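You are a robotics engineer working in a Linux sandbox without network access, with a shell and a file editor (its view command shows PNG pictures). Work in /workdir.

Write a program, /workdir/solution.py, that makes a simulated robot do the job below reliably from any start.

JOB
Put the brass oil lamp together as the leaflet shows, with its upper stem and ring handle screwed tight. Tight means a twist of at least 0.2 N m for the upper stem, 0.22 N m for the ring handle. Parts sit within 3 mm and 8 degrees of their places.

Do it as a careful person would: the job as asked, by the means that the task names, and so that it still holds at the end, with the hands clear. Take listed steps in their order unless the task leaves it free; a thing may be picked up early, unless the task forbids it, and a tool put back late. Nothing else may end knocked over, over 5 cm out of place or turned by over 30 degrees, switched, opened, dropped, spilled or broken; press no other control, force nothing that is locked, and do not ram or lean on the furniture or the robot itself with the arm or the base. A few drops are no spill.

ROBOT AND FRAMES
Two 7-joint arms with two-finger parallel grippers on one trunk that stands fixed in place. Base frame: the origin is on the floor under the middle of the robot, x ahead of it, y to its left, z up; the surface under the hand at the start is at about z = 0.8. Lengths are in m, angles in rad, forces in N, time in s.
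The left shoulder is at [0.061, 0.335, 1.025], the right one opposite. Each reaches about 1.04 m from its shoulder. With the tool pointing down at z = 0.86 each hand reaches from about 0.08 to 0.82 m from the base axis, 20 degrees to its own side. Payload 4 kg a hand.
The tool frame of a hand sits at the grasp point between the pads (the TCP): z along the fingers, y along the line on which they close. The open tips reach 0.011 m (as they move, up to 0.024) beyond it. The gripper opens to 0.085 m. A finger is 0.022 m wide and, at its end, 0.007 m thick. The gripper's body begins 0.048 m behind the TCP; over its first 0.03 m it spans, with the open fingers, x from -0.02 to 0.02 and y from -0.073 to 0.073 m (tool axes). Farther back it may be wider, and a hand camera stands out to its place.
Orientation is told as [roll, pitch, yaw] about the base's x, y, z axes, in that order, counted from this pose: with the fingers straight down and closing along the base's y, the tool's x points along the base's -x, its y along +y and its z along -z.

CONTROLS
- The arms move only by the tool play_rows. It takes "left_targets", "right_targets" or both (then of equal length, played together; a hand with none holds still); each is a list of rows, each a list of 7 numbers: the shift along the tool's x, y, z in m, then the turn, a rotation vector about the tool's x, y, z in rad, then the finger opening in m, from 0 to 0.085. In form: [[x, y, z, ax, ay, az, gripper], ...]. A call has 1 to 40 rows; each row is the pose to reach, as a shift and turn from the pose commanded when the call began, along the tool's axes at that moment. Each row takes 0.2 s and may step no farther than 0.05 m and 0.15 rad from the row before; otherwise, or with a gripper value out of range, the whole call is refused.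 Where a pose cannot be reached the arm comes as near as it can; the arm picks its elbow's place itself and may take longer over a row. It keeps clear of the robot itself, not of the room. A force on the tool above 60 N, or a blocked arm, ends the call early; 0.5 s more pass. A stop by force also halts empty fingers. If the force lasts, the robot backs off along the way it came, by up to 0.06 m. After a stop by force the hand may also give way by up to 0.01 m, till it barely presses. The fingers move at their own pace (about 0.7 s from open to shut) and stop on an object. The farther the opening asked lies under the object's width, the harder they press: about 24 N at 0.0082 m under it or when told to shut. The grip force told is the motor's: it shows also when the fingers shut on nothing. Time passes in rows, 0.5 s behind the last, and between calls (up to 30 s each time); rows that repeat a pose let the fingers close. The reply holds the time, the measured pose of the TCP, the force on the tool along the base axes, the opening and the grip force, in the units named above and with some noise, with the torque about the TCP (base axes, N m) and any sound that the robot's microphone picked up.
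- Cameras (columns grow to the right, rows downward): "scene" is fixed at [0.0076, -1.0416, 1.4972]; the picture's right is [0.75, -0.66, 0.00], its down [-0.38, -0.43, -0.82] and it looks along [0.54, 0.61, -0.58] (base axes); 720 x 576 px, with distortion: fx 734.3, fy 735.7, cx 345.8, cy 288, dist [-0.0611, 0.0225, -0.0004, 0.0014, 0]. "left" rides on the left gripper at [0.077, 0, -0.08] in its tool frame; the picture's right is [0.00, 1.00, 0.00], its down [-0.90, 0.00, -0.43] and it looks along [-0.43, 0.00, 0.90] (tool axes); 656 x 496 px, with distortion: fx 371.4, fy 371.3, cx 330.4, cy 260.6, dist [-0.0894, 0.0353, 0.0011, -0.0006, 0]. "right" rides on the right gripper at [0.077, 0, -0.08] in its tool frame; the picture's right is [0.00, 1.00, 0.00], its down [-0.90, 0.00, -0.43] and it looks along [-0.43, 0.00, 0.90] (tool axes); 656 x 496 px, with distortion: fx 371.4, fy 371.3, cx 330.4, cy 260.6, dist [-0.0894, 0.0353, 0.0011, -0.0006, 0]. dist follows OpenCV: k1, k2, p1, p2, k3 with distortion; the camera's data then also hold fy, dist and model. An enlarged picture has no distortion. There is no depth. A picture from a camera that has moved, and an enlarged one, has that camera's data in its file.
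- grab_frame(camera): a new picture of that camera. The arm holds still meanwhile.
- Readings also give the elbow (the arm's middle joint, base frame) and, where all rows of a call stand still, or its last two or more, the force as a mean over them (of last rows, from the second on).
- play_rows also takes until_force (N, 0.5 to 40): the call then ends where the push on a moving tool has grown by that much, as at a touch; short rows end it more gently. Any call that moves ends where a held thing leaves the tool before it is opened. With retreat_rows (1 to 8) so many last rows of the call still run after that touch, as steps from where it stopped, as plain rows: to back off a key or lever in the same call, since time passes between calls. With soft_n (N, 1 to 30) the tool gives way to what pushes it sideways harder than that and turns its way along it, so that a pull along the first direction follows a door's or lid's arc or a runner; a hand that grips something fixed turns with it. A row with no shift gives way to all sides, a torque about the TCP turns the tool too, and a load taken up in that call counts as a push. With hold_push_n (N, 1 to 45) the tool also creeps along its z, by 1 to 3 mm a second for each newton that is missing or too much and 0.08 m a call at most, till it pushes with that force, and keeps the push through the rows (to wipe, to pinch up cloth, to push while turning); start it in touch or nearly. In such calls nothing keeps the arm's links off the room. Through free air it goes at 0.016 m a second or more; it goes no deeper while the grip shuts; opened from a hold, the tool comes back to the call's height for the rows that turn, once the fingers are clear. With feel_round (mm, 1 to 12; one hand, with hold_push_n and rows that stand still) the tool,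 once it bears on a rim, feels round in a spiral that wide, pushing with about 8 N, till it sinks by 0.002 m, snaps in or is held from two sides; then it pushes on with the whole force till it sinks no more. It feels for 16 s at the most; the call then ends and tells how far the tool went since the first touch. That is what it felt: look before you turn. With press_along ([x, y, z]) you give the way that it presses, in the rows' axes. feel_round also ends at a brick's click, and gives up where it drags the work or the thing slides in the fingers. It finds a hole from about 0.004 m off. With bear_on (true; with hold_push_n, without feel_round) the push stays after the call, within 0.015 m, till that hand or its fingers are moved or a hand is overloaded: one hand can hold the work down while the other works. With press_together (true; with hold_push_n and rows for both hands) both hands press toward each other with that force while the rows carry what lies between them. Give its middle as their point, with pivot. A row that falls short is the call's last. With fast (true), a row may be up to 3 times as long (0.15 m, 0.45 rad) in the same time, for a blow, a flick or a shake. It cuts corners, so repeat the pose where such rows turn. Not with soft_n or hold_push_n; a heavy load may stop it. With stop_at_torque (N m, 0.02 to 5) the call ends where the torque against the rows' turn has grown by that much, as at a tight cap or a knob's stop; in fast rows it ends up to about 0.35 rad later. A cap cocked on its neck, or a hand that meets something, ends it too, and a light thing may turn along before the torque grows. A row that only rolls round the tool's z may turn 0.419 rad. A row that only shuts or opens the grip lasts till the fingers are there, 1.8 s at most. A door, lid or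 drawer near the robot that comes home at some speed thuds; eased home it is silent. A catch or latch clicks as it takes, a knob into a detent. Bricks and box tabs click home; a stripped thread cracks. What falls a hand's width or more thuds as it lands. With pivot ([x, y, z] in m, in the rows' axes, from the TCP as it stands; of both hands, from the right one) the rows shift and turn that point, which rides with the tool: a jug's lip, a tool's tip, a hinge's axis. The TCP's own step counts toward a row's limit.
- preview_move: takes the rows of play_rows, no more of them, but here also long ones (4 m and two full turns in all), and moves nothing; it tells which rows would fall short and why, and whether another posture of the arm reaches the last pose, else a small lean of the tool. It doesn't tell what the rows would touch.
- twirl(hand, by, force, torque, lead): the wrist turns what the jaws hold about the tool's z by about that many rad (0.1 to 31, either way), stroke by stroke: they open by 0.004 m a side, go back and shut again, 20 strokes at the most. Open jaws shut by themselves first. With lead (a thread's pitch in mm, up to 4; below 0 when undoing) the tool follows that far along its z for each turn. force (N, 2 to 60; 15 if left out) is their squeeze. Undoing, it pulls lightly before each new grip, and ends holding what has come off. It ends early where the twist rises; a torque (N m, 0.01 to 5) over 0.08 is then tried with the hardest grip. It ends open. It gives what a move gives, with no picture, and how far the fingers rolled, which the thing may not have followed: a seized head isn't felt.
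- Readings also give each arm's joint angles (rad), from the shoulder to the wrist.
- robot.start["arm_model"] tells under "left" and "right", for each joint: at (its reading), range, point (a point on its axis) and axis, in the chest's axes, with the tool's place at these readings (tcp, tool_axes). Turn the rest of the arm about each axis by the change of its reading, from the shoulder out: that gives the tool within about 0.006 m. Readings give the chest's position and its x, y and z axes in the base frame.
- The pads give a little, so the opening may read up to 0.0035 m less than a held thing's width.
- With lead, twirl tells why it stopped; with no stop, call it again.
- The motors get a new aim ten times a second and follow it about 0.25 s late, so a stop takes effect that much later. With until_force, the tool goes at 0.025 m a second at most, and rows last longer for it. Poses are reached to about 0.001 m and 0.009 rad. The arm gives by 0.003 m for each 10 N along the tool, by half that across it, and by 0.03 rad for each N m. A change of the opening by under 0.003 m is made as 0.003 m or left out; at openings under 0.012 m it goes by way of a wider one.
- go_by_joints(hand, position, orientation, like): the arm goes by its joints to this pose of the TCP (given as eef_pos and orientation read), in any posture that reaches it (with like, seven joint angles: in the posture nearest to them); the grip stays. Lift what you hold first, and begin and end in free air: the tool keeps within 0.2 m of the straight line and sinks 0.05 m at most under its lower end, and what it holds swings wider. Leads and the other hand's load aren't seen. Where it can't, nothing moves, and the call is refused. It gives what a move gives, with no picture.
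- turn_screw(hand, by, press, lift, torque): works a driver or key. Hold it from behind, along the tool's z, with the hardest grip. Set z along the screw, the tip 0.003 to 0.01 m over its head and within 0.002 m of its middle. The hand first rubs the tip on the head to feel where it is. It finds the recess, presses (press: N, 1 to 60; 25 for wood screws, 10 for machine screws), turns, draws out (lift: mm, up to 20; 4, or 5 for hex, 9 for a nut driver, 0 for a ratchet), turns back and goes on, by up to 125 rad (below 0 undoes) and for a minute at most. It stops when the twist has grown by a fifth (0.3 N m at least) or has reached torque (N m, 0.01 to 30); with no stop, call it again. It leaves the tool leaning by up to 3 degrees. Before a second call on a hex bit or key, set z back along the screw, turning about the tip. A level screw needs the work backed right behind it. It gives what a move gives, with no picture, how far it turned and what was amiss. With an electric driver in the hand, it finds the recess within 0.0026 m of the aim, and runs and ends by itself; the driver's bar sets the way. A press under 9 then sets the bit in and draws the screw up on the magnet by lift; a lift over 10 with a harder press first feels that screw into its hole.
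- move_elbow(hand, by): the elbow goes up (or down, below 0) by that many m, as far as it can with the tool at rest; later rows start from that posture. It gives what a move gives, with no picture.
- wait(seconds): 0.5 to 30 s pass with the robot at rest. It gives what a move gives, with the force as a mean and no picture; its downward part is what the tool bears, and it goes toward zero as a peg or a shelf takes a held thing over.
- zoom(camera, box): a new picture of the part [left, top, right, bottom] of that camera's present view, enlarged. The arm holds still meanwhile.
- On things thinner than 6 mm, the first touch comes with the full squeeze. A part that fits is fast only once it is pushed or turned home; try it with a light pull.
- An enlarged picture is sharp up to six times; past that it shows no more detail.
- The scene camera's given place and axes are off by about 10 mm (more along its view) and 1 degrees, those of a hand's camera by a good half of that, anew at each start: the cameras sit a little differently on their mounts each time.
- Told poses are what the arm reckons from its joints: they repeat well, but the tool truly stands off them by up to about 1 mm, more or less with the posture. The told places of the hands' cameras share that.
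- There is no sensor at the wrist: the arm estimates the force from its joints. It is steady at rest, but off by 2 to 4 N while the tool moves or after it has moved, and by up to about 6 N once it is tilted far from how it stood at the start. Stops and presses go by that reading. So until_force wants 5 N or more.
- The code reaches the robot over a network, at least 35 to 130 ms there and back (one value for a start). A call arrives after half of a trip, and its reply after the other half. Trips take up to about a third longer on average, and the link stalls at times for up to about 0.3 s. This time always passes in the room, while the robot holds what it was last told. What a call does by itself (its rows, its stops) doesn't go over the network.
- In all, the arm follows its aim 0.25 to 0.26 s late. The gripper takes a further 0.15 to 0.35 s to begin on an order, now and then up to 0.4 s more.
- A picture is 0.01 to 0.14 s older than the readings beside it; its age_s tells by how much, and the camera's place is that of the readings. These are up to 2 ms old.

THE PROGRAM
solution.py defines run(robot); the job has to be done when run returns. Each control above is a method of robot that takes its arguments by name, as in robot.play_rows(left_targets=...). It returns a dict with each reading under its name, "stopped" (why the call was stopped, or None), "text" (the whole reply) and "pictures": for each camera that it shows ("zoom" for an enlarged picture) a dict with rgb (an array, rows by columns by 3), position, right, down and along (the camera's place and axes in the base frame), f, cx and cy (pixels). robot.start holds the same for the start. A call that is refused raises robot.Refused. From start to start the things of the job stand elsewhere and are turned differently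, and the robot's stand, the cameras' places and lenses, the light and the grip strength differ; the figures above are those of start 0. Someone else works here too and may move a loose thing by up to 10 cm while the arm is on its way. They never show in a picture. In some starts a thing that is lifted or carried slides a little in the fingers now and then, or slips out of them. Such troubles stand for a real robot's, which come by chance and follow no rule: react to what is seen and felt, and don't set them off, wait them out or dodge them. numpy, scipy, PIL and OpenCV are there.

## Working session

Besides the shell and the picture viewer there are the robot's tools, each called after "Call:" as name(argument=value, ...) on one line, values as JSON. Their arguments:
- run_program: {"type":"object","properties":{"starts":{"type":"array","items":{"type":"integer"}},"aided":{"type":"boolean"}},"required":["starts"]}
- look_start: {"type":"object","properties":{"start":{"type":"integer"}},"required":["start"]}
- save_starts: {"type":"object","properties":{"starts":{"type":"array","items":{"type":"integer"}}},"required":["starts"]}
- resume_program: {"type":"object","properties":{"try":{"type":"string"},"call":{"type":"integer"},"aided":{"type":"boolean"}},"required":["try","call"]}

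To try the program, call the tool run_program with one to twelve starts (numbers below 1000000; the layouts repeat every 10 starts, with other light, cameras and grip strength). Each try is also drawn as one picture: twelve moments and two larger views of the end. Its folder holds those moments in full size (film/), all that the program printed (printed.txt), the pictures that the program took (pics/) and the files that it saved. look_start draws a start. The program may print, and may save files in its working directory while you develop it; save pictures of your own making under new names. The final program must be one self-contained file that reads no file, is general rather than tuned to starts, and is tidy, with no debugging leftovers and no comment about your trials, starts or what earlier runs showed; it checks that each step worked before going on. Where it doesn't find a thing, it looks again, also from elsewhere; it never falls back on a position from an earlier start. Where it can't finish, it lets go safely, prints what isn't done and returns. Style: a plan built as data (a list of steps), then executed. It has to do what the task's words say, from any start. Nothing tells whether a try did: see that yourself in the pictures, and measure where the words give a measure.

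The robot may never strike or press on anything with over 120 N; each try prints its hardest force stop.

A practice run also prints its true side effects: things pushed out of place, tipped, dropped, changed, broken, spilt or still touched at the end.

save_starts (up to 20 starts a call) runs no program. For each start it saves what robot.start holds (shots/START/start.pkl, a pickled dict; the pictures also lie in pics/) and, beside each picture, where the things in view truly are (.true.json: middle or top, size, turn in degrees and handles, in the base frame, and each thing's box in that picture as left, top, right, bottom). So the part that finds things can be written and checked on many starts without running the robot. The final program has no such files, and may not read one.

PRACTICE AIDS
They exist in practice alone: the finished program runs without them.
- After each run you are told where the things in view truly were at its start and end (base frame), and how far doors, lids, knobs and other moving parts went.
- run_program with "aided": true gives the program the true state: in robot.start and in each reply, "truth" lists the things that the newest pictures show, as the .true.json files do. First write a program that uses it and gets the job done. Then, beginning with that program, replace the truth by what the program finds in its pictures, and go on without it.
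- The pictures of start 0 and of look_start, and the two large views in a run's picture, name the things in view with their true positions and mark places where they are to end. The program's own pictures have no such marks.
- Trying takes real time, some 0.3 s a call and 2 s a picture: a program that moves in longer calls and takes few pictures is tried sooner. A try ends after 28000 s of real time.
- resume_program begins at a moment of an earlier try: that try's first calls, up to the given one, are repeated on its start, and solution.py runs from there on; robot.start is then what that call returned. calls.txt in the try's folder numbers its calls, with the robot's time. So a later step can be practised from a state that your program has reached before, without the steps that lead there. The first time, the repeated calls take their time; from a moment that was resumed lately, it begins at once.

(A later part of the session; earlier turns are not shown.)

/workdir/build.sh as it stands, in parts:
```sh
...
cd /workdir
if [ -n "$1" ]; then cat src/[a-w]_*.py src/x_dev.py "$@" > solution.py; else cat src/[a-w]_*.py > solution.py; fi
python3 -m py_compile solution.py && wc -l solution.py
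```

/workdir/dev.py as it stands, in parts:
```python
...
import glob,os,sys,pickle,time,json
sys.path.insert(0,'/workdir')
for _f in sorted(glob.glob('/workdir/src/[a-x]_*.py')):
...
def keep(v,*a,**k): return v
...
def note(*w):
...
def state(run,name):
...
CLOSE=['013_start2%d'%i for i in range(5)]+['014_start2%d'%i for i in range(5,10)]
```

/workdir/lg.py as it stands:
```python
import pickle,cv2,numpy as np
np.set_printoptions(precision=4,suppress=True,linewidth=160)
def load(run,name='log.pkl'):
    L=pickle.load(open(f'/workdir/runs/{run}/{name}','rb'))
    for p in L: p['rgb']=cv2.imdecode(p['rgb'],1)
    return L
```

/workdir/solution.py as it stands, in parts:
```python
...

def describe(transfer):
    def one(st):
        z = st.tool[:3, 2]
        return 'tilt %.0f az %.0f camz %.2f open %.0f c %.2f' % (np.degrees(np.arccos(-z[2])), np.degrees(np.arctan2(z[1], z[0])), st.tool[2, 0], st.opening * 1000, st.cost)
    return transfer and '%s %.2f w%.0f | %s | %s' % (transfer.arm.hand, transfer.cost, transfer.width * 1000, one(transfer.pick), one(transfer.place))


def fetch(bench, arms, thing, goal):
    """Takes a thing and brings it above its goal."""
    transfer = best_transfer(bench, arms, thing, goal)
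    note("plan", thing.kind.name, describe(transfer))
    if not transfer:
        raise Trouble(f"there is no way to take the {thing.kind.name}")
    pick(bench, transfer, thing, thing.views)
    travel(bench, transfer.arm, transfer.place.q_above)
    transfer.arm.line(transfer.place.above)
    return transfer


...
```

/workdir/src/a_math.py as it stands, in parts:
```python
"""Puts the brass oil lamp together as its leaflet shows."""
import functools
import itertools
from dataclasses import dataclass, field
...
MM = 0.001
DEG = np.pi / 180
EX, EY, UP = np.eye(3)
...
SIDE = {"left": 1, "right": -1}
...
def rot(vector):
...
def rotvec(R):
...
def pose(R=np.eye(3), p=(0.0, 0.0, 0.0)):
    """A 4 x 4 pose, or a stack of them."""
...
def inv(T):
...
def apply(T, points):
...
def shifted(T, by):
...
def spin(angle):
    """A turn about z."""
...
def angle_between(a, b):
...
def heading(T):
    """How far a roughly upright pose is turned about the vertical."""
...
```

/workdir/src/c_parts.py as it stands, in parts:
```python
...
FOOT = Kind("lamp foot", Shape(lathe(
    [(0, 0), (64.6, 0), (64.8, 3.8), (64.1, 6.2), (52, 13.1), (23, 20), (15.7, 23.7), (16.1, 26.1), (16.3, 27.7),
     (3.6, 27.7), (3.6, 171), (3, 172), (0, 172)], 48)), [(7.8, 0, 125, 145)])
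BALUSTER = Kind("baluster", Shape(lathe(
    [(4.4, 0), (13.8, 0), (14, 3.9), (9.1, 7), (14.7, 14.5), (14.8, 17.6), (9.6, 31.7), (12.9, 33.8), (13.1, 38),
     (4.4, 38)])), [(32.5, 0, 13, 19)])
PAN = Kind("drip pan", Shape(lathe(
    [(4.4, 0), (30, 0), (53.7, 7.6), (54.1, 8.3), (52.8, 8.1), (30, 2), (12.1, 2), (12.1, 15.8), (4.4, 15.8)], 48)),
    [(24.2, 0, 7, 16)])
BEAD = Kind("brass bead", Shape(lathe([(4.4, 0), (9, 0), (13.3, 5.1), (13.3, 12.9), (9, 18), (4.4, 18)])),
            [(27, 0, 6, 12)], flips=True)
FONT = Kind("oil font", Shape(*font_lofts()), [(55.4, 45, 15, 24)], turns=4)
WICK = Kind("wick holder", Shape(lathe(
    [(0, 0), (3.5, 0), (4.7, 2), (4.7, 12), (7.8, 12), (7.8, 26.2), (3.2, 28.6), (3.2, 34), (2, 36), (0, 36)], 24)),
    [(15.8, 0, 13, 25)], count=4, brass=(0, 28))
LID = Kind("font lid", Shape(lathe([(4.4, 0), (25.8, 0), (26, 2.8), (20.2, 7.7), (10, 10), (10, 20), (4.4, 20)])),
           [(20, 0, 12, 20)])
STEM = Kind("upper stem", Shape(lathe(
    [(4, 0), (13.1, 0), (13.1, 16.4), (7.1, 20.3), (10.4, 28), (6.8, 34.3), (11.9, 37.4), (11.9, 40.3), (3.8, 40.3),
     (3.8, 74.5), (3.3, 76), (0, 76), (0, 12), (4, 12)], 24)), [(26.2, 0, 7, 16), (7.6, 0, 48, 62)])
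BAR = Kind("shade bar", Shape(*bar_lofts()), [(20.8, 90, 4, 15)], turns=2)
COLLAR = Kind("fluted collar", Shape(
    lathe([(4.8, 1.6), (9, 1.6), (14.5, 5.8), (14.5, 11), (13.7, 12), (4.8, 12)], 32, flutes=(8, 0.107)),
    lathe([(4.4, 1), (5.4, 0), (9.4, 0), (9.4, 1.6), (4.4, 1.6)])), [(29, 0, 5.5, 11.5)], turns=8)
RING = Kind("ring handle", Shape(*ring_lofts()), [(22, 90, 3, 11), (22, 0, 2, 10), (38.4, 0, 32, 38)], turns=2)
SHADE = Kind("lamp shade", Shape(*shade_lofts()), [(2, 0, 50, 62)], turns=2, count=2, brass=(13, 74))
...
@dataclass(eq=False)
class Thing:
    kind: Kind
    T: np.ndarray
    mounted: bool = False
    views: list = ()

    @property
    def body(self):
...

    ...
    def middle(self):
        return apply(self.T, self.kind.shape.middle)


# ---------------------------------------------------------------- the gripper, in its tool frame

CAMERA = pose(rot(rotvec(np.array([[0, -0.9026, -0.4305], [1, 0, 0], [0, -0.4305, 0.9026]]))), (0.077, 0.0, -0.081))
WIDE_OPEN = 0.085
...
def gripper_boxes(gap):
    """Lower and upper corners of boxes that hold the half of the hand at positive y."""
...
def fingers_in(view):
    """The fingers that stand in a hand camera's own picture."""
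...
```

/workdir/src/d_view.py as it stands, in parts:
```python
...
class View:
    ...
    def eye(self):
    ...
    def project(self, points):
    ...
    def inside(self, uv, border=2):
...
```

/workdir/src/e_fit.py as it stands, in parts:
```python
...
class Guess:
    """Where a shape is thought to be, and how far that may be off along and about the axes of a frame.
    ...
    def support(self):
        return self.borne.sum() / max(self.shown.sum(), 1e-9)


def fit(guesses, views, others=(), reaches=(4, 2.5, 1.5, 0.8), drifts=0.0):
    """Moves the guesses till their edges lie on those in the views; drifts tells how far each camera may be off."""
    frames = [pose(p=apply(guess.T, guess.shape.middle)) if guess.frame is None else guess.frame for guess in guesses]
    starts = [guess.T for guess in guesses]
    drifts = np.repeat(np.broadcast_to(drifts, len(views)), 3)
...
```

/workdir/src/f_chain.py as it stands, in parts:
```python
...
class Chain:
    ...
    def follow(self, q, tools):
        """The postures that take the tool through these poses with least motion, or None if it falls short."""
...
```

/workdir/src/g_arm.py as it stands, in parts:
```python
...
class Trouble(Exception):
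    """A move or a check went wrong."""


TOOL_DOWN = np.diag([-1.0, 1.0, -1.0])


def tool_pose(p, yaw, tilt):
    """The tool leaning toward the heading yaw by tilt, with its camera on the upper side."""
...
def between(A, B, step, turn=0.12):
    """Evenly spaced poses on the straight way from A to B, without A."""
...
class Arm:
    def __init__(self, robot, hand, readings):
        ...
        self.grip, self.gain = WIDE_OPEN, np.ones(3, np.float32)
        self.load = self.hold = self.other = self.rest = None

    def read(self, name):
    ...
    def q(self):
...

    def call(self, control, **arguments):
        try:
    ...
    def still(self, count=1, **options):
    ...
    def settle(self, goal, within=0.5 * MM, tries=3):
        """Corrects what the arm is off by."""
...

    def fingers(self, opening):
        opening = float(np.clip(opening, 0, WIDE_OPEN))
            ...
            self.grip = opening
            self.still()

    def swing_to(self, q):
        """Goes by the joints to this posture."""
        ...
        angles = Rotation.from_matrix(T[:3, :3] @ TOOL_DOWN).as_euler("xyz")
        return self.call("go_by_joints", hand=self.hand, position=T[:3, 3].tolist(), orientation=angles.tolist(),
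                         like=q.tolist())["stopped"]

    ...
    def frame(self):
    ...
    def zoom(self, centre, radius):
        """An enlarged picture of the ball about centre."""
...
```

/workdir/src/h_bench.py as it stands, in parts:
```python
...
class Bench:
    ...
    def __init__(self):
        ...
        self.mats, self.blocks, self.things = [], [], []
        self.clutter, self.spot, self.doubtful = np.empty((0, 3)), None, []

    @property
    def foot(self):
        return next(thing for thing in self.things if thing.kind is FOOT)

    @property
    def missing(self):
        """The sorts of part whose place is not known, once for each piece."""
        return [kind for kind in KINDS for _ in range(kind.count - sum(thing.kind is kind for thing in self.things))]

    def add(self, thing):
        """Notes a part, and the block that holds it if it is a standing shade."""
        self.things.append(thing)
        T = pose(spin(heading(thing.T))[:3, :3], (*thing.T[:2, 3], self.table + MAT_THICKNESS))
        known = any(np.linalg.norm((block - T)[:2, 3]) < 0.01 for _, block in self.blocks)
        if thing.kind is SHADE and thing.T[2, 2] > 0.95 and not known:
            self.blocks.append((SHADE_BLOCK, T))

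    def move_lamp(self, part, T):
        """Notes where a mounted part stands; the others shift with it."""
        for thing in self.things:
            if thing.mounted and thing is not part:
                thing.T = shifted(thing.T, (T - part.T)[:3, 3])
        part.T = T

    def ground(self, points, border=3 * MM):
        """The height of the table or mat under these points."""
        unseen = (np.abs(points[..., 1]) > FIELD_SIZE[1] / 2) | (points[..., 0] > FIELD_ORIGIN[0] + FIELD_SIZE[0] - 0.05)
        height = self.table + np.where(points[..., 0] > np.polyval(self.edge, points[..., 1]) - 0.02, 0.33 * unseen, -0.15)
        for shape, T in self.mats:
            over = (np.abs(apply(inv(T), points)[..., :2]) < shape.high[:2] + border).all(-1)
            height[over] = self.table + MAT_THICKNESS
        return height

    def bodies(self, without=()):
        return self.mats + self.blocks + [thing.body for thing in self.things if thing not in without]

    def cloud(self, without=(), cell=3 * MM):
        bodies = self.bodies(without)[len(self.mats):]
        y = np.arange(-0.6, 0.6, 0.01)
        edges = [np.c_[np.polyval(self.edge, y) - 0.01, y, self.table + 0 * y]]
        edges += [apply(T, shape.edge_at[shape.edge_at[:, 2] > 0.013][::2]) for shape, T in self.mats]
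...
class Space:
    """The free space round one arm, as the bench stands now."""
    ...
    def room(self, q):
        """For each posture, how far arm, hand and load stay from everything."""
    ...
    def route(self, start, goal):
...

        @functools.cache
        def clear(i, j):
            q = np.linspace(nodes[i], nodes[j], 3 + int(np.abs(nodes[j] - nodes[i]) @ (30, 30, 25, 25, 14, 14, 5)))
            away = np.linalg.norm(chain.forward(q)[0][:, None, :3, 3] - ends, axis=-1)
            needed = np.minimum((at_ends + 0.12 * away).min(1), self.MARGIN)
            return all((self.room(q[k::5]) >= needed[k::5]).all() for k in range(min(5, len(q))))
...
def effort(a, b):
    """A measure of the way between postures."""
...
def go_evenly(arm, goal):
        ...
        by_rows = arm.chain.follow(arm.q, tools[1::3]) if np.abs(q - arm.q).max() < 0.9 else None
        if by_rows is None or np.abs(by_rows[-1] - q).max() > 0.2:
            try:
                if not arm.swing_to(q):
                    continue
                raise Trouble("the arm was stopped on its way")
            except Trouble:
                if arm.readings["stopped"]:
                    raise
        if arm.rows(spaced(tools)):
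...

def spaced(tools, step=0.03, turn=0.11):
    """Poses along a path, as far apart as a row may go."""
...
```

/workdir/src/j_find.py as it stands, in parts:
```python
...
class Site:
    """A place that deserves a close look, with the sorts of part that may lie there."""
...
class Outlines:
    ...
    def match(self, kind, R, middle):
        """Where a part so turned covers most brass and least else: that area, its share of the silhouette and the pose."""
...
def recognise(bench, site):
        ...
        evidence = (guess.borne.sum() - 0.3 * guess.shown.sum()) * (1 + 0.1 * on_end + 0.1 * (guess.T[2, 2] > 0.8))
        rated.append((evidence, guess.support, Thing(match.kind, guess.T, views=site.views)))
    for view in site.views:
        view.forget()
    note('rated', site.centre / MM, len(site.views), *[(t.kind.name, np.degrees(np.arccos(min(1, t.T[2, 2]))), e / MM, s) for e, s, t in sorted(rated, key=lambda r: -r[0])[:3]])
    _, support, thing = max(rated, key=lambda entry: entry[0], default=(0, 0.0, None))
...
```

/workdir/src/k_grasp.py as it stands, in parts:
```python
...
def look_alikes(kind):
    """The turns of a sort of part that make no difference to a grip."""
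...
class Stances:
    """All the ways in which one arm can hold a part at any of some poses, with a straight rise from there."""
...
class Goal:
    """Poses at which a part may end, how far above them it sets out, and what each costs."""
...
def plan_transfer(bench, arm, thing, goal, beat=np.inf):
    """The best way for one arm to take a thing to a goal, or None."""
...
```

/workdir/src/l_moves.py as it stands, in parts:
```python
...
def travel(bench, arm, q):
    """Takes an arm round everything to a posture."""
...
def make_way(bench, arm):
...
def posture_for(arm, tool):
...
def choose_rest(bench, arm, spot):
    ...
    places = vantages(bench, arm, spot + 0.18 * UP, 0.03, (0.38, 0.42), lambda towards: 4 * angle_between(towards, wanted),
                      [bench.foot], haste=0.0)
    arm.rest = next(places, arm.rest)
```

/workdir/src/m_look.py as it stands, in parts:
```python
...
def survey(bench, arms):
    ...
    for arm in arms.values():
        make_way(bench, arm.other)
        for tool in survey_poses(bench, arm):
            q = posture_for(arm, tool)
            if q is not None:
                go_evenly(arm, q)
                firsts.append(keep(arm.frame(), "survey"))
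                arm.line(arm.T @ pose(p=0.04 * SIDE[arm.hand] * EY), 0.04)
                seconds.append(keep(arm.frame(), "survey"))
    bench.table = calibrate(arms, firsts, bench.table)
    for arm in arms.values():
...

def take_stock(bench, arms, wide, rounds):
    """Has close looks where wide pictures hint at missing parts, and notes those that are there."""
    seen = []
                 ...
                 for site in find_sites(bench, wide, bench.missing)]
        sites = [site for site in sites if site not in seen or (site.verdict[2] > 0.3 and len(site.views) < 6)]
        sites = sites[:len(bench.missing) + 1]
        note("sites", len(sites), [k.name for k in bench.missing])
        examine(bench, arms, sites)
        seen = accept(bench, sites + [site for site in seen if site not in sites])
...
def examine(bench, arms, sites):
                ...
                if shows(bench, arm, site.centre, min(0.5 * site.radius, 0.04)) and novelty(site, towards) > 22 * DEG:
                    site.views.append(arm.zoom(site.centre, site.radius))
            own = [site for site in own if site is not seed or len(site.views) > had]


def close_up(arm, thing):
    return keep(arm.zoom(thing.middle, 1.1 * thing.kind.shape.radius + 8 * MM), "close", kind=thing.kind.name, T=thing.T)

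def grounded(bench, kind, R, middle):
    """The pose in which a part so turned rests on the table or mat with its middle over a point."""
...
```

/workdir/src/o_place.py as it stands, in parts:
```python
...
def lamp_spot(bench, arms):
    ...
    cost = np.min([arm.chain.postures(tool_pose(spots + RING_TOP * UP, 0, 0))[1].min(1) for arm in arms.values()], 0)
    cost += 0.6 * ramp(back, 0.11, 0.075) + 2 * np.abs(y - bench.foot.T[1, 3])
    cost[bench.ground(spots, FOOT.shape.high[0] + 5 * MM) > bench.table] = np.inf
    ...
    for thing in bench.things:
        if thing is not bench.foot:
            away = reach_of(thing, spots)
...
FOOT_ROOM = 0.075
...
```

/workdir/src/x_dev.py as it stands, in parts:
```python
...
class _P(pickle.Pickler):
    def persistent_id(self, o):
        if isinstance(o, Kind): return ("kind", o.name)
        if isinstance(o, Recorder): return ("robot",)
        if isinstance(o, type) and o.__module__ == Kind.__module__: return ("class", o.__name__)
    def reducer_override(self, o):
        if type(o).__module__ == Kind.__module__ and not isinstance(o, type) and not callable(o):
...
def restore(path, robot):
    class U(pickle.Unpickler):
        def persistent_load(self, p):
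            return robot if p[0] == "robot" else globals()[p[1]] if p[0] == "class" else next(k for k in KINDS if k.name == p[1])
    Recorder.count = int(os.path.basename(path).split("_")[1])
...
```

```bash
cd /workdir && cp -r src /tmp/src_backup_1 && python3 - <<'E'
import re
def sub(path, old, new, count=1):
    s=open(path).read()
    assert old in s, (path, old)
    open(path,'w').write(s.replace(old,new,count))

# ---- things
sub('src/c_parts.py','''class Thing:
    kind: Kind
    T: np.ndarray
    mounted: bool = False
    views: list = ()
''','''class Thing:
    """One part: its pose, the part that bears it once it is mounted, and whether it has gone astray."""
    kind: Kind
    T: np.ndarray
    host: "Thing" = None
    lost: bool = False
''')
sub('src/c_parts.py','''@functools.cache
def finger_shape(gap_mm):
    low, high = gripper_boxes(gap_mm * MM)[:, :3] / MM
''','''@functools.cache
def finger_shape(gap_mm, boxes=3):
    """The fingers, or with more of the boxes the whole hand."""
    low, high = gripper_boxes(gap_mm * MM)[:, :boxes] / MM
''')
sub('src/j_find.py','Thing(match.kind, guess.T, views=site.views)','Thing(match.kind, guess.T)')
sub('src/j_find.py',"for e, s, t in sorted(rated, key=lambda r: -r[0])[:3]])","for e, s, t in sorted(rated, key=lambda r: -r[0])[:3]])  # dev")

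# ---- arm
sub('src/g_arm.py','''        self.load = self.hold = self.other = self.rest = None
''','''        self.load = self.hold = self.origin = self.stance = self.other = self.rest = None
''')
s=open('src/g_arm.py').read()
a=s.index('    def call(self'); b=s.index('    def fingers(self')
s=s[:a]+'''    @property
    def body(self):
        return finger_shape(round(self.gap / MM), None), self.T

    @property
    def roll_left(self):
        """How far the last joint can still roll the tool clockwise."""
        return self.chain.limit[6, 1] - self.q[6] * np.sign(self.chain.axes[6] @ self.chain.home[:3, 2])

    def call(self, control, **arguments):
        """Uses a control, and checks that nothing has stopped it but what was asked to."""
        try:
            reply = getattr(self.robot, control)(**arguments)
        except self.robot.Refused as refusal:
            raise Refusal(f"{control} was refused: {refusal}") from None
        self.readings.update({key: value for key, value in reply.items() if key != "pictures"})
        stopped, thing = reply.get("stopped") or "", self.load
        if thing:
            thing.T = self.T @ self.hold
            if "left the tool" in stopped or (self.gap < 2 * MM and thing.kind is not SHADE):
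                self.load, thing.lost = None, True
                raise Trouble(f"the {thing.kind.name} slipped out of the fingers")
        if stopped and not {"until_force", "stop_at_torque", "feel_round"} & set(arguments):
            raise Trouble(f"the {self.hand} arm was stopped: {stopped}")
        return reply

    def play(self, steps, **options):
        """Plays rows of shifts and turns; tells whether they ended early."""
        rows = np.c_[steps, np.full(len(steps), self.grip)].tolist()
        return bool(self.call("play_rows", **{f"{self.hand}_targets": rows}, **options)["stopped"])

    def rows(self, tools, **options):
        """Takes the tool through these poses; tells whether a touch stopped it."""
        for first in range(0, len(tools), 40):
            D = inv(tools[first - 1] if first else self.T) @ tools[first:first + 40]
            if self.play(np.c_[D[:, :3, 3], rotvec(D[:, :3, :3])], **options):
                return True
        if np.linalg.norm((tools[-1] - self.T)[:3, 3]) > 12 * MM:
            raise Trouble(f"the {self.hand} arm fell short")
        return False

    def line(self, goal, step=0.02, **options):
        return self.rows(between(self.T, goal, step), **options)

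    def roll(self, by, step, lead=0.0, **options):
        """Turns the tool about its own axis, advancing by lead for each turn; tells whether a twist stopped it."""
        angles = np.linspace(0, by, 1 + int(np.ceil(abs(by) / step)))[1:]
        return self.play(np.outer(angles, (0, 0, lead / (2 * np.pi), 0, 0, 1)), **options)

'''+s[b:]
s=s.replace('''            self.still()
''','''            self.play(np.zeros((1, 6)))
''').replace('''        return self.call("go_by_joints", hand=self.hand, position=T[:3, 3].tolist(), orientation=angles.tolist(),
                         like=q.tolist())["stopped"]''','''        self.call("go_by_joints", hand=self.hand, position=T[:3, 3].tolist(), orientation=angles.tolist(), like=q.tolist())''')
s=s.replace('''    """A move or a check went wrong."""
''','''    """A move or a check went wrong."""


class Refusal(Trouble):
    """The robot would not do as it was told, and has not moved."""
''')
open('src/g_arm.py','w').write(s)

# ---- bench
s=open('src/h_bench.py').read()
s=s.replace("self.clutter, self.spot, self.doubtful = np.empty((0, 3)), None, []","self.clutter, self.spot, self.done = np.empty((0, 3)), None, {}")
s=s.replace('''    @property
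    def foot(self):
        return next(thing for thing in self.things if thing.kind is FOOT)
''','''    def part(self, kind):
        return next(thing for thing in self.things if thing.kind is kind)

    @property
    def loose(self):
        return [thing for thing in self.things if thing not in self.done.values()]
''')
a=s.index('    def move_lamp'); b=s.index('    def ground')
s=s[:a]+'''    def move(self, part, T):
        """Notes where a part stands; those that it bears go with it."""
        for thing in self.things:
            if thing.host is part:
                self.move(thing, T @ inv(part.T) @ thing.T)
        part.T = T

    def drop_lost(self):
        """Strikes off the parts that have gone astray and the steps done with them; gives those parts."""
        lost = [thing for thing in self.things if thing.lost]
        self.things = [thing for thing in self.things if not thing.lost]
        self.done = {step: thing for step, thing in self.done.items() if thing not in lost}
        return lost

'''+s[b:]
a=s.index('        if by_rows is None or np.abs'); b=s.index('def spaced')
s=s[:a]+'''        if by_rows is None or np.abs(by_rows[-1] - q).max() > 0.2:
            with contextlib.suppress(Refusal):
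                arm.swing_to(q)
                continue
        arm.rows(spaced(tools))


'''+s[b:]
open('src/h_bench.py','w').write(s)
sub('src/a_math.py','import functools\n','import contextlib\nimport functools\n')
sub('src/l_moves.py','[bench.foot], haste','[bench.part(FOOT)], haste')

s=open('src/m_look.py').read()
s=s.replace('''                firsts.append(keep(arm.frame(), "survey"))
''','''                firsts.append(arm.frame())
''').replace('''                seconds.append(keep(arm.frame(), "survey"))
''','''                seconds.append(arm.frame())
                keep(firsts[-1], "survey"), keep(seconds[-1], "survey")  # dev
''')
s=s.replace('''def take_stock(bench, arms, wide, rounds):
    """Has close looks where wide pictures hint at missing parts, and notes those that are there."""''','''def search(bench, arms, lost):
    """Pictures the table anew, strikes off what no longer lies where it did, and looks for all that is missing."""
    wide = []
    for arm in sorted(arms.values(), key=lambda arm: -effort(arm.q, arm.rest)):
        get_ready(bench, arm)
        for tool in survey_poses(bench, arm):
            postures = (posture_for(arm, shifted(tool, rise * UP)) for rise in (0.0, 0.05))
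            if look_from(bench, arm, (q for q in postures if q is not None and Space(bench, arm).room(q[None])[0] > Space.MARGIN)):
                wide.append(arm.frame())
                keep(wide[-1], "wide")  # dev
    for thing in bench.loose:
        thing.lost = thing not in [arm.load for arm in arms.values()] and brassiness(thing, wide) < 0.45
        note("brassiness", thing.kind.name, brassiness(thing, wide))  # dev
    bench.drop_lost()
    take_stock(bench, arms, wide, 4, [Site(thing.middle, max(0.05, thing.kind.shape.radius + 0.012), [thing.kind]) for thing in lost if thing.host])


def brassiness(thing, views):
    """How much like brass these views show the place of a thing."""
    points = apply(thing.T, thing.kind.shape.cloud(3 * MM))
    samples = [view.brass[tuple(uv[view.inside(uv)].astype(int).T[::-1])] for view in views for uv in [view.project(points)[0]]]
    brass, shown = np.concatenate(samples).sum(0) + 255.0
    return brass / shown


def get_ready(bench, arm):
    """Clears the way and the sight for an arm that is to look about."""
    make_way(bench, arm.other)
    if not arm.load:
        arm.fingers(WIDE_OPEN)


def take_stock(bench, arms, wide, rounds, hints=()):
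    """Has close looks where wide pictures hint at missing parts, and notes those that are there."""''')
s=s.replace('''        sites = [site for site in sites if site not in seen or''','''        sites = [site for site in (*hints, *sites) if site not in seen or''')
s=s.replace('''[k.name for k in bench.missing])
''','''[k.name for k in bench.missing])  # dev
''')
s=s.replace('''            make_way(bench, arm.other)
            arm.fingers(WIDE_OPEN)
            look_from''','''            get_ready(bench, arm)
            look_from''')
s=s.replace('''                    site.views.append(arm.zoom(site.centre, site.radius))
''','''                    site.views.append(arm.zoom(site.centre, site.radius))
                    keep(site.views[-1], "site", centre=site.centre, radius=site.radius, kinds=[k.name for k in site.kinds])  # dev
''')
a=s.index('def close_up'); b=s.index('def grounded')
s=s[:a]+'''def zoom_on(arm, points, border=8 * MM):
    """An enlarged picture that holds these points."""
    centre = (points.min(0) + points.max(0)) / 2
    return arm.zoom(centre, 1.1 * np.linalg.norm(points - centre, axis=1).max() + border)


'''+s[b:]
open('src/m_look.py','w').write(s)
sub('src/c_parts.py','''        return apply(self.T, self.kind.shape.middle)
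''','''        return apply(self.T, self.kind.shape.middle)

    @property
    def corners(self):
        return apply(self.T, self.kind.shape.vertices)
''')
s=open('src/o_place.py').read().replace('bench.foot.T','bench.part(FOOT).T').replace('thing is not bench.foot','thing.kind is not FOOT')
open('src/o_place.py','w').write(s)
E
cat > src/n_handle.py <<'E'


# ---------------------------------------------------------------- measuring parts in the hand and on the lamp

IN_HAND = (2.5 * MM, 0.4 * MM, 2.5 * MM, 0.015, 0.1, 0.015)
SEATED = (1.5 * MM, 1.5 * MM, 1.5 * MM, 0.04, 0.04, 0.05)
SLIDES = [pose(rot(EY * turn), (x, 0, z)) for x, z, turn in itertools.product((-7 * MM, 0, 7 * MM), (0, 8 * MM), (-0.25, 0, 0.25))]
SHOVES = [shifted(spin(turn), (x, y, 0)) for x, y, turn in
          ((0, 0, 0.15), (0, 0, -0.15), (0, 0, 0.3), (0, 0, -0.3), (8 * MM, 0, 0), (-8 * MM, 0, 0), (0, 8 * MM, 0), (0, -8 * MM, 0))]


def standing(thing, rise=1 * MM):
    """A guess at a thing that can only have shifted and turned on its spot."""
    return Guess(*thing.body, (2.5 * MM, 2.5 * MM, rise, 1e-4, 1e-4, 0.1 if thing.kind.turns else 1e-4))


def fit_again(guess, starts, views, others, drifts=1 * MM):
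    """The guess, or one fitted from another of these starts that the pictures bear out clearly better."""
    best = guess
    for T in starts if guess.support < 0.5 else ():
        other = Guess(guess.shape, T, guess.slack, guess.frame)
        fit([other], views, others, (5, 3, 1.5, 0.8), drifts)
        best = other if other.support > max(best.support, guess.support + 0.08) and other.shown.sum() > 0.5 * guess.shown.sum() else best
    return best


def departure(before, thing, after):
    """How far a thing's surface has gone from one pose to another, at the most."""
    points = thing.kind.shape.cloud(6 * MM)
    if not thing.kind.turns:
        after = after @ spin(-heading(inv(before) @ after))
    return np.linalg.norm(apply(after, points) - apply(before, points), axis=1).max()


def sight(bench, arm, host, mouth):
    """Measures with both cameras how the held thing sits in the fingers and where its host stands; gives the larger change."""
    thing = arm.load
    views = [zoom_on(eye, np.r_[thing.corners, mouth + 0.012 * np.r_[np.eye(3), -np.eye(3)]], 4 * MM) for eye in (arm, arm.other)]
    [keep(v, "sight", kind=thing.kind.name, T=thing.T, tool=arm.T, host=host.kind.name, H=host.T, others=[(t.kind.name, t.T) for t in bench.things if t not in (thing, host)]) for v in views]  # dev
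    others, drifts = [*bench.bodies([thing, host]), *fingers_in(views[0])], (0.0, 1.5 * MM)
    held, lamp = Guess(*thing.body, IN_HAND, arm.T), standing(host)
    fit([held, lamp], views, others, (4, 2.5, 1.5, 0.8, 0.5), drifts)
    if min(held.support, lamp.support) < 0.5:
        note("poor sight", held.borne / held.shown, lamp.borne / lamp.shown)  # dev
        held = fit_again(held, arm.T @ np.array(SLIDES) @ arm.hold, views, [*others, host.body], drifts)
        lamp = fit_again(lamp, host.T @ np.array(SHOVES), views, [*others, (held.shape, held.T)], drifts)
        fit([held, lamp], views, others, (2.5, 1.5, 0.8, 0.5), drifts)
    D = inv(arm.T) @ held.T @ inv(thing.T) @ arm.T  # dev
    note("sight", thing.kind.name, held.borne / held.shown, D[:3, 3] / MM, rotvec(D[:3, :3]) / DEG, "lamp", lamp.borne / lamp.shown, (lamp.shown / MM).round(), (lamp.T - host.T)[:3, 3] / MM, heading(lamp.T @ inv(host.T)) / DEG)  # dev
    if not held.clear:
        raise Trouble(f"the pictures don't show the {thing.kind.name} in the fingers")
    change = max(departure(thing.T, thing, held.T), departure(host.T, host, lamp.T))
    arm.hold, thing.T = inv(arm.T) @ held.T, held.T
    if not lamp.clear:
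        raise Trouble(f"the pictures don't show the {host.kind.name} where it stood")
    bench.move(host, lamp.T)
    return change


def astray(bench, arms, things, views):
    """Measures the lamp in these views; gives the things that they don't show in their seats, with how much they show of each."""
    hosts = [thing for thing in bench.things if thing in [other.host for other in things]]
    guesses = {thing: standing(thing) if thing in hosts or thing.kind in (FONT, BAR) else Guess(*thing.body, SEATED)
               for thing in dict.fromkeys([*bench.done.values(), *things]) if thing in hosts or thing in things}
    others = bench.bodies(guesses) + [arm.body for arm in arms.values()]
    fit(list(guesses.values()), views, others, (4, 2.5, 1.5, 0.8), 1.5 * MM)
    [keep(v, "check", others=[(t.kind.name, t.T) for t in bench.things], fitted=[(t.kind.name, g.T) for t, g in guesses.items()]) for v in views]  # dev
    doubtful = {}
    for thing, guess in guesses.items():
        off = apply(guess.T, thing.kind.shape.middle) - thing.middle
        note("check", thing.kind.name, guess.borne / guess.shown, (guess.shown / MM).round(), off / MM, rotvec(guess.T[:3, :3] @ thing.T[:3, :3].T) / DEG)  # dev
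        if guess.clear and (thing in hosts or thing.kind in (FONT, BAR)):
            bench.move(thing, guess.T)
        if thing in things and not (guess.clear and np.linalg.norm(off[:2]) < 4 * MM and abs(off[2]) < 2.8 * MM):
            doubtful[thing] = guess.shown.max()
    return doubtful


def check_seats(bench, arms, needed):
    """Checks that these parts sit on the lamp, and so do the loosely held ones in sight; looks closer where in doubt."""
    things = [thing for thing in bench.things if thing in needed or (thing.host and thing.kind in (WICK, SHADE))]
    views = [zoom_on(arm, np.concatenate([thing.corners for thing in things]), 15 * MM) for arm in arms.values()]
    sites = {thing: Site(thing.middle, thing.kind.shape.radius + 0.025, [thing.kind])
             for thing, shown in astray(bench, arms, things, views).items() if thing in needed or shown > 45 * MM}
    examine(bench, arms, list(sites.values()))
    for thing, site in sites.items():
        thing.lost = not site.views or bool(astray(bench, arms, [thing], site.views))
    lost = [thing.kind.name for thing in sites if thing.lost]
    if lost:
        raise Trouble(f"not in its seat: {', '.join(lost)}")


# ---------------------------------------------------------------- taking and putting down

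def creep(arm, goal, pace, force):
    """Goes straight to a pose by so much a row; tells whether a touch stopped it."""
    return arm.line(goal, pace, until_force=force)


def withdraw(arm):
    """Draws a hand straight out of a tight place: upward with its load, or else open and the way it came."""
    stance, arm.stance = arm.stance, None
    if stance and arm.load:
        arm.line(shifted(arm.T, (stance.above - arm.T)[2, 3] * UP), 0.008)
    elif stance:
        arm.fingers(stance.opening)
        arm.line(shifted(arm.T, (stance.back - stance.tool)[:3, 3]), 0.012)


def reach_round(bench, arm, thing, stance, eyes, rise):
    """Brings the open fingers round a thing, after a last look at it."""
    make_way(bench, arm.other)
    arm.fingers(stance.opening)
    travel(bench, arm, stance.q_back)
    arm.line(stance.back)
    guess, views = standing(thing, rise), [zoom_on(eye, thing.corners) for eye in eyes]
    [keep(v, "close", kind=thing.kind.name, T=thing.T) for v in views]  # dev
    guess.slack = (*guess.slack[:5], 0.1 if thing.kind.turns or thing.T[2, 2] < 0.99 else 1e-4)
    fit([guess], views, bench.bodies([thing]) + fingers_in(views[0]), (4, 2.5, 1.5, 0.8), (0.0, 1.5 * MM)[:len(views)])
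    change, moved = guess.T @ inv(thing.T), departure(thing.T, thing, guess.T)
    note("pick", thing.kind.name, arm.hand, guess.borne / guess.shown, (guess.shown / MM).round(), (apply(change, thing.middle) - thing.middle) / MM, heading(change) / DEG)  # dev
    thing.T, thing.lost = guess.T, not guess.clear
    if thing.lost or moved > 6 * MM:
        raise Trouble(f"the {thing.kind.name} is not where it was")
    arm.line(change @ stance.back)
    arm.stance = stance
    if creep(arm, change @ stance.tool, 5 * MM, 12):
        thing.lost = not thing.host
        raise Trouble(f"the fingers met something on the way to the {thing.kind.name}")


def pick(bench, transfer, thing):
    arm, stance = transfer.arm, transfer.pick
    reach_round(bench, arm, thing, stance, [arm], 0.2 * MM)
    arm.fingers(0)
    note("gripped", arm.gap / MM, transfer.width / MM)  # dev
    if abs(arm.gap - transfer.width) > 4.5 * MM:
        thing.lost = True
        raise Trouble(f"the fingers missed the {thing.kind.name}")
    arm.load, arm.hold = thing, inv(stance.tool) @ stance.part
    arm.origin = arm.T @ arm.hold
    withdraw(arm)


def let_go(arm):
    arm.load = None
    withdraw(arm)


def carry(bench, arm, stance):
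    make_way(bench, arm.other)
    travel(bench, arm, stance.q_above)
    arm.line(stance.above)


def set_down(bench, arm, stance):
    """Carries the held thing to a place on the table, lowers it till it rests there and lets go."""
    carry(bench, arm, stance)
    arm.stance = stance
    creep(arm, shifted(stance.part @ inv(arm.hold), -1 * MM * UP), 2 * MM, 7)
    arm.load.T = stance.part
    let_go(arm)


def stance_with_load(bench, arm, goal):
    """The best way to put down at a goal what an arm holds, as it holds it; or None."""
    return Stances(bench, arm, arm.load, goal.poses, goal.rise, inv(arm.hold)[None], [arm.gap], goal.extra).best(0)


# ---------------------------------------------------------------- sliding a part into its seat

def showing_pose(bench, arm, mouth):
    """The nearest free pose beside the present one at which the held thing does not hide mouth from the hand's camera."""
    own = np.r_[apply(arm.hold, arm.load.kind.shape.cloud(3 * MM)), finger_shape(round(arm.gap / MM)).cloud(3 * MM)]
    ways = spin(np.arange(12) * np.pi / 6)[:, :3, 0]
    space = Space(bench, arm)
    for T in shifted(arm.T, np.concatenate([[np.zeros(3)], *(ways * r for r in np.arange(0.01, 0.09, 0.006))])):
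        local = apply(inv(T), mouth) - CAMERA[:3, 3]
        if angle_between(own - CAMERA[:3, 3], local).min() * np.linalg.norm(local) > 11 * MM:
            path = arm.chain.follow(arm.q, between(arm.T, T, 0.015))
            if path is not None and space.room(path).min() > 5 * MM:
                return T
    return arm.T


def slide_in(arm, stance, tool, depth, short):
    """Lowers the held part by depth towards the tool pose at which it is seated, stopping short of it; tells whether it went in."""
    arm.line(shifted(tool, (depth + 10 * MM) * UP), 0.01)
    arm.stance = stance
    arm.line(shifted(tool, (depth + 4 * MM) * UP), 2 * MM)
    note("over", (arm.T - tool)[:3, 3] / MM - (0, 0, depth / MM + 4))  # dev
    touched = creep(arm, shifted(tool, max(depth - 8 * MM, short) * UP), 1 * MM, 6)
    note("entry", touched, (arm.T - tool)[:3, 3] / MM - (0, 0, depth / MM))  # dev
    if not touched and (arm.T - tool)[2, 3] > short + 1 * MM:
        touched = creep(arm, shifted(tool, short * UP), 3 * MM if depth > 20 * MM else 1 * MM, 10)
        note("slide", touched, (arm.T - tool)[:3, 3] / MM)  # dev
    keep(arm.other.zoom(arm.load.middle, 0.04), "watch")  # dev
    return not touched or (arm.T - tool)[2, 3] < min(short + 4 * MM, depth - 4 * MM)


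# ---------------------------------------------------------------- screwing

LEAD = 1.6 * MM


def wring(arm, by, step, limit):
    """Grips, rolls clockwise and opens again; gives the twist that the fingers held and the middle of their way."""
    arm.fingers(0)
    start = arm.T
    stopped = arm.roll(by, step, LEAD, stop_at_torque=limit)
    moment, middle = arm.read("moment")[2], (start + arm.T)[:3, 3] / 2
    arm.fingers(arm.stance.opening)
    note("wring", by, stopped, "twist", moment - arm.read("moment")[2], middle / MM, arm.roll_left)  # dev
    return moment - arm.read("moment")[2], stopped, middle


def tighten(arm, needed):
    """Gives short firm turns till the twist is well over what is needed; gives the greatest twist measured."""
    best = 0.0
    for _ in range(8):
        twist = wring(arm, 0.07, 0.035, 1.9 * needed)[0]
        best = max(best, twist)
        if best > 1.45 * needed or best < 0.08:
            break
    return best


def wind_home(arm, needed):
    """Turns what stands between the fingers by half turns till it is tight; tells whether it got so."""
    axis = arm.T[:3, 3]
    for _ in range(20):
        if arm.roll_left < np.pi - 0.3:
            arm.roll(-np.pi, 0.4)
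            arm.line(shifted(arm.T, (axis - arm.T[:3, 3]) * (1, 1, 0)))
        twist, stopped, middle = wring(arm, min(np.pi, arm.roll_left - 0.4), 0.2, needed + 0.03)
        axis = axis if stopped else middle
        if (stopped or twist > 0.13) and tighten(arm, needed) > 1.15 * needed:
            return True
    return False
E
cat > src/p_steps.py <<'E'


# ---------------------------------------------------------------- the steps

YAWS = spin(np.arange(24) * np.pi / 12)


def best_transfer(bench, arms, thing, goal):
    best = None
    for arm in sorted(arms.values(), key=lambda arm: -SIDE[arm.hand] * thing.middle[1]):
        best = plan_transfer(bench, arm, thing, goal, best.cost - 0.3 if best else np.inf) or best
    note("plan", thing.kind.name, describe(best))  # dev
    return best


def table_goals(bench, thing):
    """Free places on the table for a thing, the upright poses there preferred."""
    for spot in free_spots(bench, thing, 3):
        poses = resting_poses(bench, thing.kind, spot)
        yield Goal(poses, 0.03, 2 * np.arccos(np.clip(poses[:, 2, 2], -1, 1)))


def put_away(bench, arm):
    """Puts down what an arm holds: where it came from or at a free place."""
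    for goal in itertools.chain([Goal(arm.origin[None], 0.035)], table_goals(bench, arm.load)):
        stance = stance_with_load(bench, arm, goal)
        if stance:
            return set_down(bench, arm, stance)
    raise Trouble(f"there is no place to put down the {arm.load.kind.name}")


def set_aside(bench, arms, thing):
    """Moves a thing to a free place, as upright as one grip can get it."""
    transfer = next(filter(None, (best_transfer(bench, arms, thing, goal) for goal in table_goals(bench, thing))), None)
    if not transfer:
        raise Trouble(f"there is no way to take the {thing.kind.name}")
    pick(bench, transfer, thing)
    set_down(bench, transfer.arm, transfer.place)


def take(bench, arms, thing, goal):
    """Gets a thing into a hand that can put it at a goal, by way of the table if need be; gives that arm and its stance."""
    for arm in (arm for arm in arms.values() if arm.load):
        stance = arm.load is thing and stance_with_load(bench, arm, goal)
        if stance:
            return arm, stance
        put_away(bench, arm)
    for _ in range(3):
        transfer = best_transfer(bench, arms, thing, goal)
        if transfer:
            pick(bench, transfer, thing)
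            return transfer.arm, transfer.place
        set_aside(bench, arms, thing)
    raise Trouble(f"there is no way to bring the {thing.kind.name} to its place")


def stand(bench, arms, step):
    """Stands the foot where a hand can come straight down on the finished lamp."""
    foot = bench.part(FOOT)
    bench.spot = lamp_spot(bench, arms)
    note("spot", bench.spot / MM, foot.T[:3, 3] / MM, bench.edge)  # dev
    for arm in arms.values():
        choose_rest(bench, arm, bench.spot)
    for thing in bench.things:
        if thing is not foot and reach_of(thing, bench.spot) < FOOT_ROOM:
            set_aside(bench, arms, thing)
    arm, stance = take(bench, arms, foot, Goal(shifted(YAWS, bench.spot), 0.035))
    set_down(bench, arm, stance)
    foot.T = pose(p=foot.T[:3, 3])
    check_seats(bench, arms, [foot])
    return foot


def seats(bench, step):
    """The poses in which a step's part may end."""
    host = bench.part(step.host)
    turns = look_alikes(SHADE) if step.kind is SHADE else YAWS
    if step.kind is BAR:
        turns = spin(heading(bench.part(FONT).T) - heading(host.T)) @ look_alikes(FONT)
    return host.T @ shifted(turns, np.array(step.seat) * MM)


def mount(bench, arms, step):
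    """Slides a part over its rod or into its socket and lets it settle."""
    host, depth = bench.part(step.host), step.depth * MM
    held = [arm.load for arm in arms.values()]
    thing = min((thing for thing in bench.loose if thing.kind is step.kind), key=lambda thing: (thing not in held, -thing.middle[2]))
    arm, stance = take(bench, arms, thing, Goal(seats(bench, step), depth + 14 * MM))
    carry(bench, arm, stance)
    for _ in range(5):
        mouth = seats(bench, step)[0, :3, 3] + depth * UP
        arm.line(showing_pose(bench, arm, mouth))
        change = sight(bench, arm, host, mouth)
        if departure(stance.part, thing, stance.tool @ arm.hold) > 5 * MM:
            raise Trouble(f"the {thing.kind.name} has slid in the fingers")
        if change < 2.5 * MM:
            poses = seats(bench, step)
            seat = poses[np.argmax((poses[:, :3, :3] * stance.part[:3, :3]).sum((1, 2)))]
            if slide_in(arm, stance, seat @ inv(arm.hold), depth, step.short * MM):
                break
            withdraw(arm)
    else:
        raise Trouble(f"the {thing.kind.name} does not go into its seat")
    thing.T, thing.host = seat, host
    let_go(arm)
    bench.done[step] = thing
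    check_seats(bench, arms, [thing])
    return thing


def screw(bench, arms, step):
    """Screws a part that stands on its thread tight, with the hand coming straight down on it."""
    thing = bench.part(step.kind)
    hold, poses = pose(TOOL_DOWN, np.array(step.grip) * MM * (0, 0, 1)), thing.T @ look_alikes(thing.kind)
    options = [(Stances(bench, arm, thing, poses, 0.0, hold[None], [step.grip[1] * MM]).best(0), arm) for arm in arms.values()]
    stance, arm = min((option for option in options if option[0]), key=lambda option: option[0].cost, default=(None, None))
    if not stance:
        raise Trouble(f"no hand can come down on the {thing.kind.name}")
    note("screw", arm.hand, stance.cost, stance.q_back)  # dev
    reach_round(bench, arm, thing, stance, [arm, arm.other], 2 * MM)
    start = arm.T
    tight = wind_home(arm, step.twist)
    turned = spin(heading(arm.T @ inv(start)) if thing.kind.turns else 0.0)
    thing.T = shifted(pose(thing.T[:3, :3]) @ turned, apply(thing.host.T, np.array(step.seat) * MM))
    withdraw(arm)
    if not tight:
        raise Trouble(f"the {thing.kind.name} does not get tight")
    check_seats(bench, arms, [thing])
    return thing


def finish(bench, arms, step):
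    """Takes the hands away and checks the parts that nothing holds down."""
    for arm in arms.values():
        get_ready(bench, arm)
    check_seats(bench, arms, [thing for thing in bench.things if thing.kind in (WICK, BAR, RING, SHADE)])


@dataclass(eq=False)
class Step:
    """One thing to do. Lengths are in mm.

    seat: where the part ends in its host's frame; depth: how far it slides to get there; short: how high over it the fingers open.
    grip: the width that the fingers turn round and the height of the TCP over the part's underside; twist: how tight, in N m.
    """
    action: callable
    kind: Kind = None
    host: Kind = None
    seat: tuple = None
    depth: float = 0.0
    short: float = 2.0
    grip: tuple = None
    twist: float = 0.0


PLAN = [
    Step(stand, FOOT),
    Step(mount, BALUSTER, FOOT, (0, 0, 28), 144),
    Step(mount, PAN, FOOT, (0, 0, 66), 106),
    Step(mount, BEAD, FOOT, (0, 0, 82), 90),
    Step(mount, FONT, FOOT, (0, 0, 100), 72),
    *[Step(mount, WICK, FONT, (x, y, 28), 12) for x, y in ((58, 0), (0, 58), (-58, 0), (0, -58))],
    Step(mount, LID, FOOT, (0, 0, 140), 32),
    Step(mount, STEM, FOOT, (0, 0, 165), 7, short=-1),
    Step(screw, STEM, seat=(0, 0, 160), grip=(0, 26, 34), twist=0.2),
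    Step(mount, BAR, STEM, (0, 0, 40.3), 35.7),
    Step(mount, COLLAR, STEM, (0, 0, 56.3), 19.7),
    Step(mount, RING, STEM, (0, 0, 72), 4, short=-3),
    Step(screw, RING, seat=(0, 0, 68.3), grip=(0, 36, 50), twist=0.22),
    *[Step(mount, SHADE, BAR, (x, 0, 2.2), 13.8) for x in (58, -58)],
    Step(finish),
]
E
python3 - <<'E'
import os
os.chdir('/workdir')
s=open('src/e_fit.py').read()
s=s.replace('''        return self.borne.sum() / max(self.shown.sum(), 1e-9)
''','''        return self.borne.sum() / max(self.shown.sum(), 1e-9)

    @property
    def clear(self):
        """Whether the pictures together, or one of them alone, bear the guess out."""
        return (self.borne.sum() > 0.4 * self.shown.sum() + 2 * MM) or (self.borne > 0.45 * self.shown + 5 * MM).any()
''')
open('src/e_fit.py','w').write(s)
s=open('src/x_dev.py').read()
s=s.replace('''        if isinstance(o, Recorder): return ("robot",)
''','''        if isinstance(o, Recorder): return ("robot",)
        if isinstance(o, Step): return ("step", PLAN.index(o))
''').replace('''robot if p[0] == "robot" else''','''robot if p[0] == "robot" else PLAN[p[1]] if p[0] == "step" else''')
s+='''def describe(transfer):
    def one(st):
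        z = st.tool[:3, 2]
        return 'tilt %.0f az %.0f camz %.2f open %.0f c %.2f' % (np.degrees(np.arccos(-z[2])), np.degrees(np.arctan2(z[1], z[0])), st.tool[2, 0], st.opening * 1000, st.cost)
    return transfer and '%s %.2f w%.0f | %s | %s' % (transfer.arm.hand, transfer.cost, transfer.width * 1000, one(transfer.pick), one(transfer.place))
def upgrade(bench, arms):
    """old pickles"""
    bench.done = {}
    for a in arms.values(): a.stance = a.origin = None
    for t in bench.things: t.host, t.lost = None, False
    for step in PLAN:
        c = [t for t in bench.things if t.kind is step.kind and getattr(t, "mounted", False)]
        if c and step.action is mount:
            t = min(c, key=lambda t: np.linalg.norm(t.T[:3, 3] - apply(bench.part(step.host).T, np.array(step.seat) * MM)))
            t.host = bench.part(step.host); bench.done[step] = t
        elif c: bench.done[step] = c[0]
    return bench, arms
'''
open('src/x_dev.py','w').write(s)
E
cat > tmp/e9.py <<'E'
def run(robot):
    robot = Recorder(robot)
    bench, arms = upgrade(*restore("/workdir/runs/018_start34/state_0467_twirled.pkl", robot))
    stem, arm = bench.part(STEM), arms["right"]
    stem.T = pose(p=bench.part(FOOT).T[:3, 3] + 0.160 * UP)
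    arm.line(shifted(arm.T, 0.07 * UP))
    check_seats(bench, arms, [stem, bench.part(FONT)])
    for step in PLAN:
        if step not in bench.done:
            bench.done[step] = step.action(bench, arms, step)
            checkpoint("s%d" % PLAN.index(step), (bench, arms))
E
./build.sh tmp/e9.py; python3 - <<'E'
import sys; sys.path.insert(0,'/workdir')
from dev import *
bench,arms=upgrade(*state('018_start34','twirled'))
stem=bench.part(STEM); stem.T = pose(p=bench.part(FOOT).T[:3, 3] + 0.160 * UP)
for a in arms.values(): print(a.q[6],a.roll_left)
for step in PLAN:
    if step not in bench.done and step.action is mount:
        t0=time.time()
        thing=[t for t in bench.loose if t.kind is step.kind][0]
        tr=best_transfer(bench,arms,thing,Goal(seats(bench,step),step.depth*MM+14*MM)); print(time.time()-t0)
        thing.T=tr.place.part; thing.host=bench.part(step.host); bench.done[step]=thing
    elif step not in bench.done and step.action is screw:
        thing = bench.part(step.kind)
        hold, poses = pose(TOOL_DOWN, np.array(step.grip) * MM * (0, 0, 1)), thing.T @ look_alikes(thing.kind)
        print([Stances(bench, arm, thing, poses, 0.0, hold[None], [step.grip[1] * MM]).best(0) for arm in arms.values()])
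E
```

```text
2335 solution.py
-1.59 4.64433
-0.178 2.8763300000000003
plan shade bar right 1.96 w21 | tilt 10 az 2 camz 0.17 open 39 c 0.52 | tilt 10 az -5 camz 0.17 open 39 c 0.50
0.8181555271148682
plan fluted collar right 1.25 w29 | tilt 10 az -7 camz 0.17 open 47 c 0.27 | tilt 10 az 30 camz 0.17 open 47 c 0.31
1.449429988861084
plan ring handle right 1.54 w38 | tilt 1 az -60 camz -0.02 open 56 c 0.67 | tilt 100 az 75 camz 0.98 open 56 c 0.31
1.6072406768798828
[None, None]
plan lamp shade right 0.94 w2 | tilt 20 az 90 camz 0.34 open 20 c 0.46 | tilt 20 az 85 camz 0.34 open 20 c 0.19
0.7416512966156006
plan lamp shade right 0.59 w2 | tilt 40 az 90 camz 0.64 open 20 c 0.31 | tilt 40 az 85 camz 0.64 open 20 c 0.16
0.4868943691253662
```

```bash
cd /workdir && python3 - <<'E'
import sys; sys.path.insert(0,'/workdir')
from dev import *
np.set_printoptions(precision=1,linewidth=220)
for run in ('018_start34',):
  bench,arms=upgrade(*state(run,'twirled'))
  a=arms['right']; print(a.chain.chest[:3,3],a.chain.shoulder,a.chain.upper,a.chain.fore,a.chain.hand)
  xs=np.arange(0.52,0.66,0.02)
  print(xs*100)
  for z in (1.07,1.082,1.10,1.127):
    for y in (0,-0.06,-0.12,-0.18):
        q,c=a.chain.postures(tool_pose(np.c_[xs,y+0*xs,z+0*xs],0*xs,0*xs))
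        k=c.argmin(1); print(z,y,c.min(1),q[np.arange(len(k)),k][:,5]*57.3)
for run in CLOSE:
    bench,arms=state(run,'survey')[:2]
    print(run,np.round(bench.edge,3),[round(x*1000) for x in bench.part(FOOT).T[:2,3]],[round(x*1000) for x in lamp_spot(bench,arms)],[[round(v*1000) for v in T[:2,3]] for _,T in bench.mats], [round(v*1000) for v in arms['left'].chain.chest[:3,3]])
E
```

```text
[ 0. -0.  1.] [ 0.1 -0.3  0. ] 0.4207676265446659 0.31436802818304005 0.30949995105185035
[52. 54. 56. 58. 60. 62. 64. 66.]
1.07 0 [0.3 0.4 0.5 0.7 1.4 inf inf inf] [ 93.3  95.8  98.9 102.8 109.  118.6 118.  117.4]
1.07 -0.06 [0.2 0.2 0.3 0.4 0.5 0.9 inf inf] [ 89.2  91.2  93.6  96.4  99.8 104.4 113.6 118.3]
1.07 -0.12 [0.1 0.1 0.2 0.2 0.3 0.5 0.8 1.5] [ 86.4  88.2  90.2  92.5  95.3  98.7 103.  110.3]
1.07 -0.18 [0.1 0.1 0.1 0.2 0.2 0.3 0.5 0.8] [ 84.6  86.2  88.   90.1  92.5  95.4  98.9 103.5]
1.082 0 [0.4 0.4 0.6 1.  inf inf inf inf] [ 95.6  98.3 101.6 105.9 114.6 119.4 118.8 118.2]
1.082 -0.06 [0.2 0.3 0.4 0.5 0.7 1.2 inf inf] [ 91.4  93.5  95.9  98.9 102.6 107.9 119.8 119.1]
1.082 -0.12 [0.2 0.2 0.2 0.3 0.4 0.6 1.  inf] [ 88.5  90.3  92.4  94.8  97.7 101.3 106.2 116.8]
1.082 -0.18 [0.1 0.1 0.2 0.2 0.3 0.4 0.6 1.1] [ 86.7  88.3  90.1  92.3  94.8  97.8 101.5 106.7]
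1.1 0 [0.5 0.6 0.9 inf inf inf inf inf] [ 99.3 102.2 106.  113.3 121.3 120.6 120.  119.3]
1.1 -0.06 [0.3 0.4 0.5 0.7 1.  inf inf inf] [ 94.8  97.   99.6 102.9 107.3 116.  121.  120.3]
1.1 -0.12 [0.2 0.3 0.3 0.4 0.6 0.9 inf inf] [ 91.8  93.7  95.9  98.4 101.6 105.7 113.7 121.2]
1.1 -0.18 [0.2 0.2 0.3 0.3 0.4 0.6 0.9 inf] [ 89.9  91.6  93.5  95.7  98.4 101.7 106.  114.3]
1.127 0 [0.8 1.1 inf inf inf inf inf inf] [105.4 109.  116.2 123.8 123.  122.3 121.7 121. ]
1.127 -0.06 [0.5 0.6 0.8 1.2 inf inf inf inf] [100.2 102.7 105.8 110.  118.3 123.5 122.8 122. ]
1.127 -0.12 [0.4 0.5 0.5 0.7 1.  inf inf inf] [ 97.   99.  101.4 104.4 108.2 115.8 123.7 122.9]
1.127 -0.18 [0.3 0.4 0.4 0.5 0.7 1.  inf inf] [ 94.9  96.7  98.8 101.2 104.3 108.3 116.2 123.6]Traceback (most recent call last):
  File "<stdin>", line 15, in <module>
  File "/workdir/src/h_bench.py", line 19, in part
    return next(thing for thing in self.things if thing.kind is kind)
StopIteration
```

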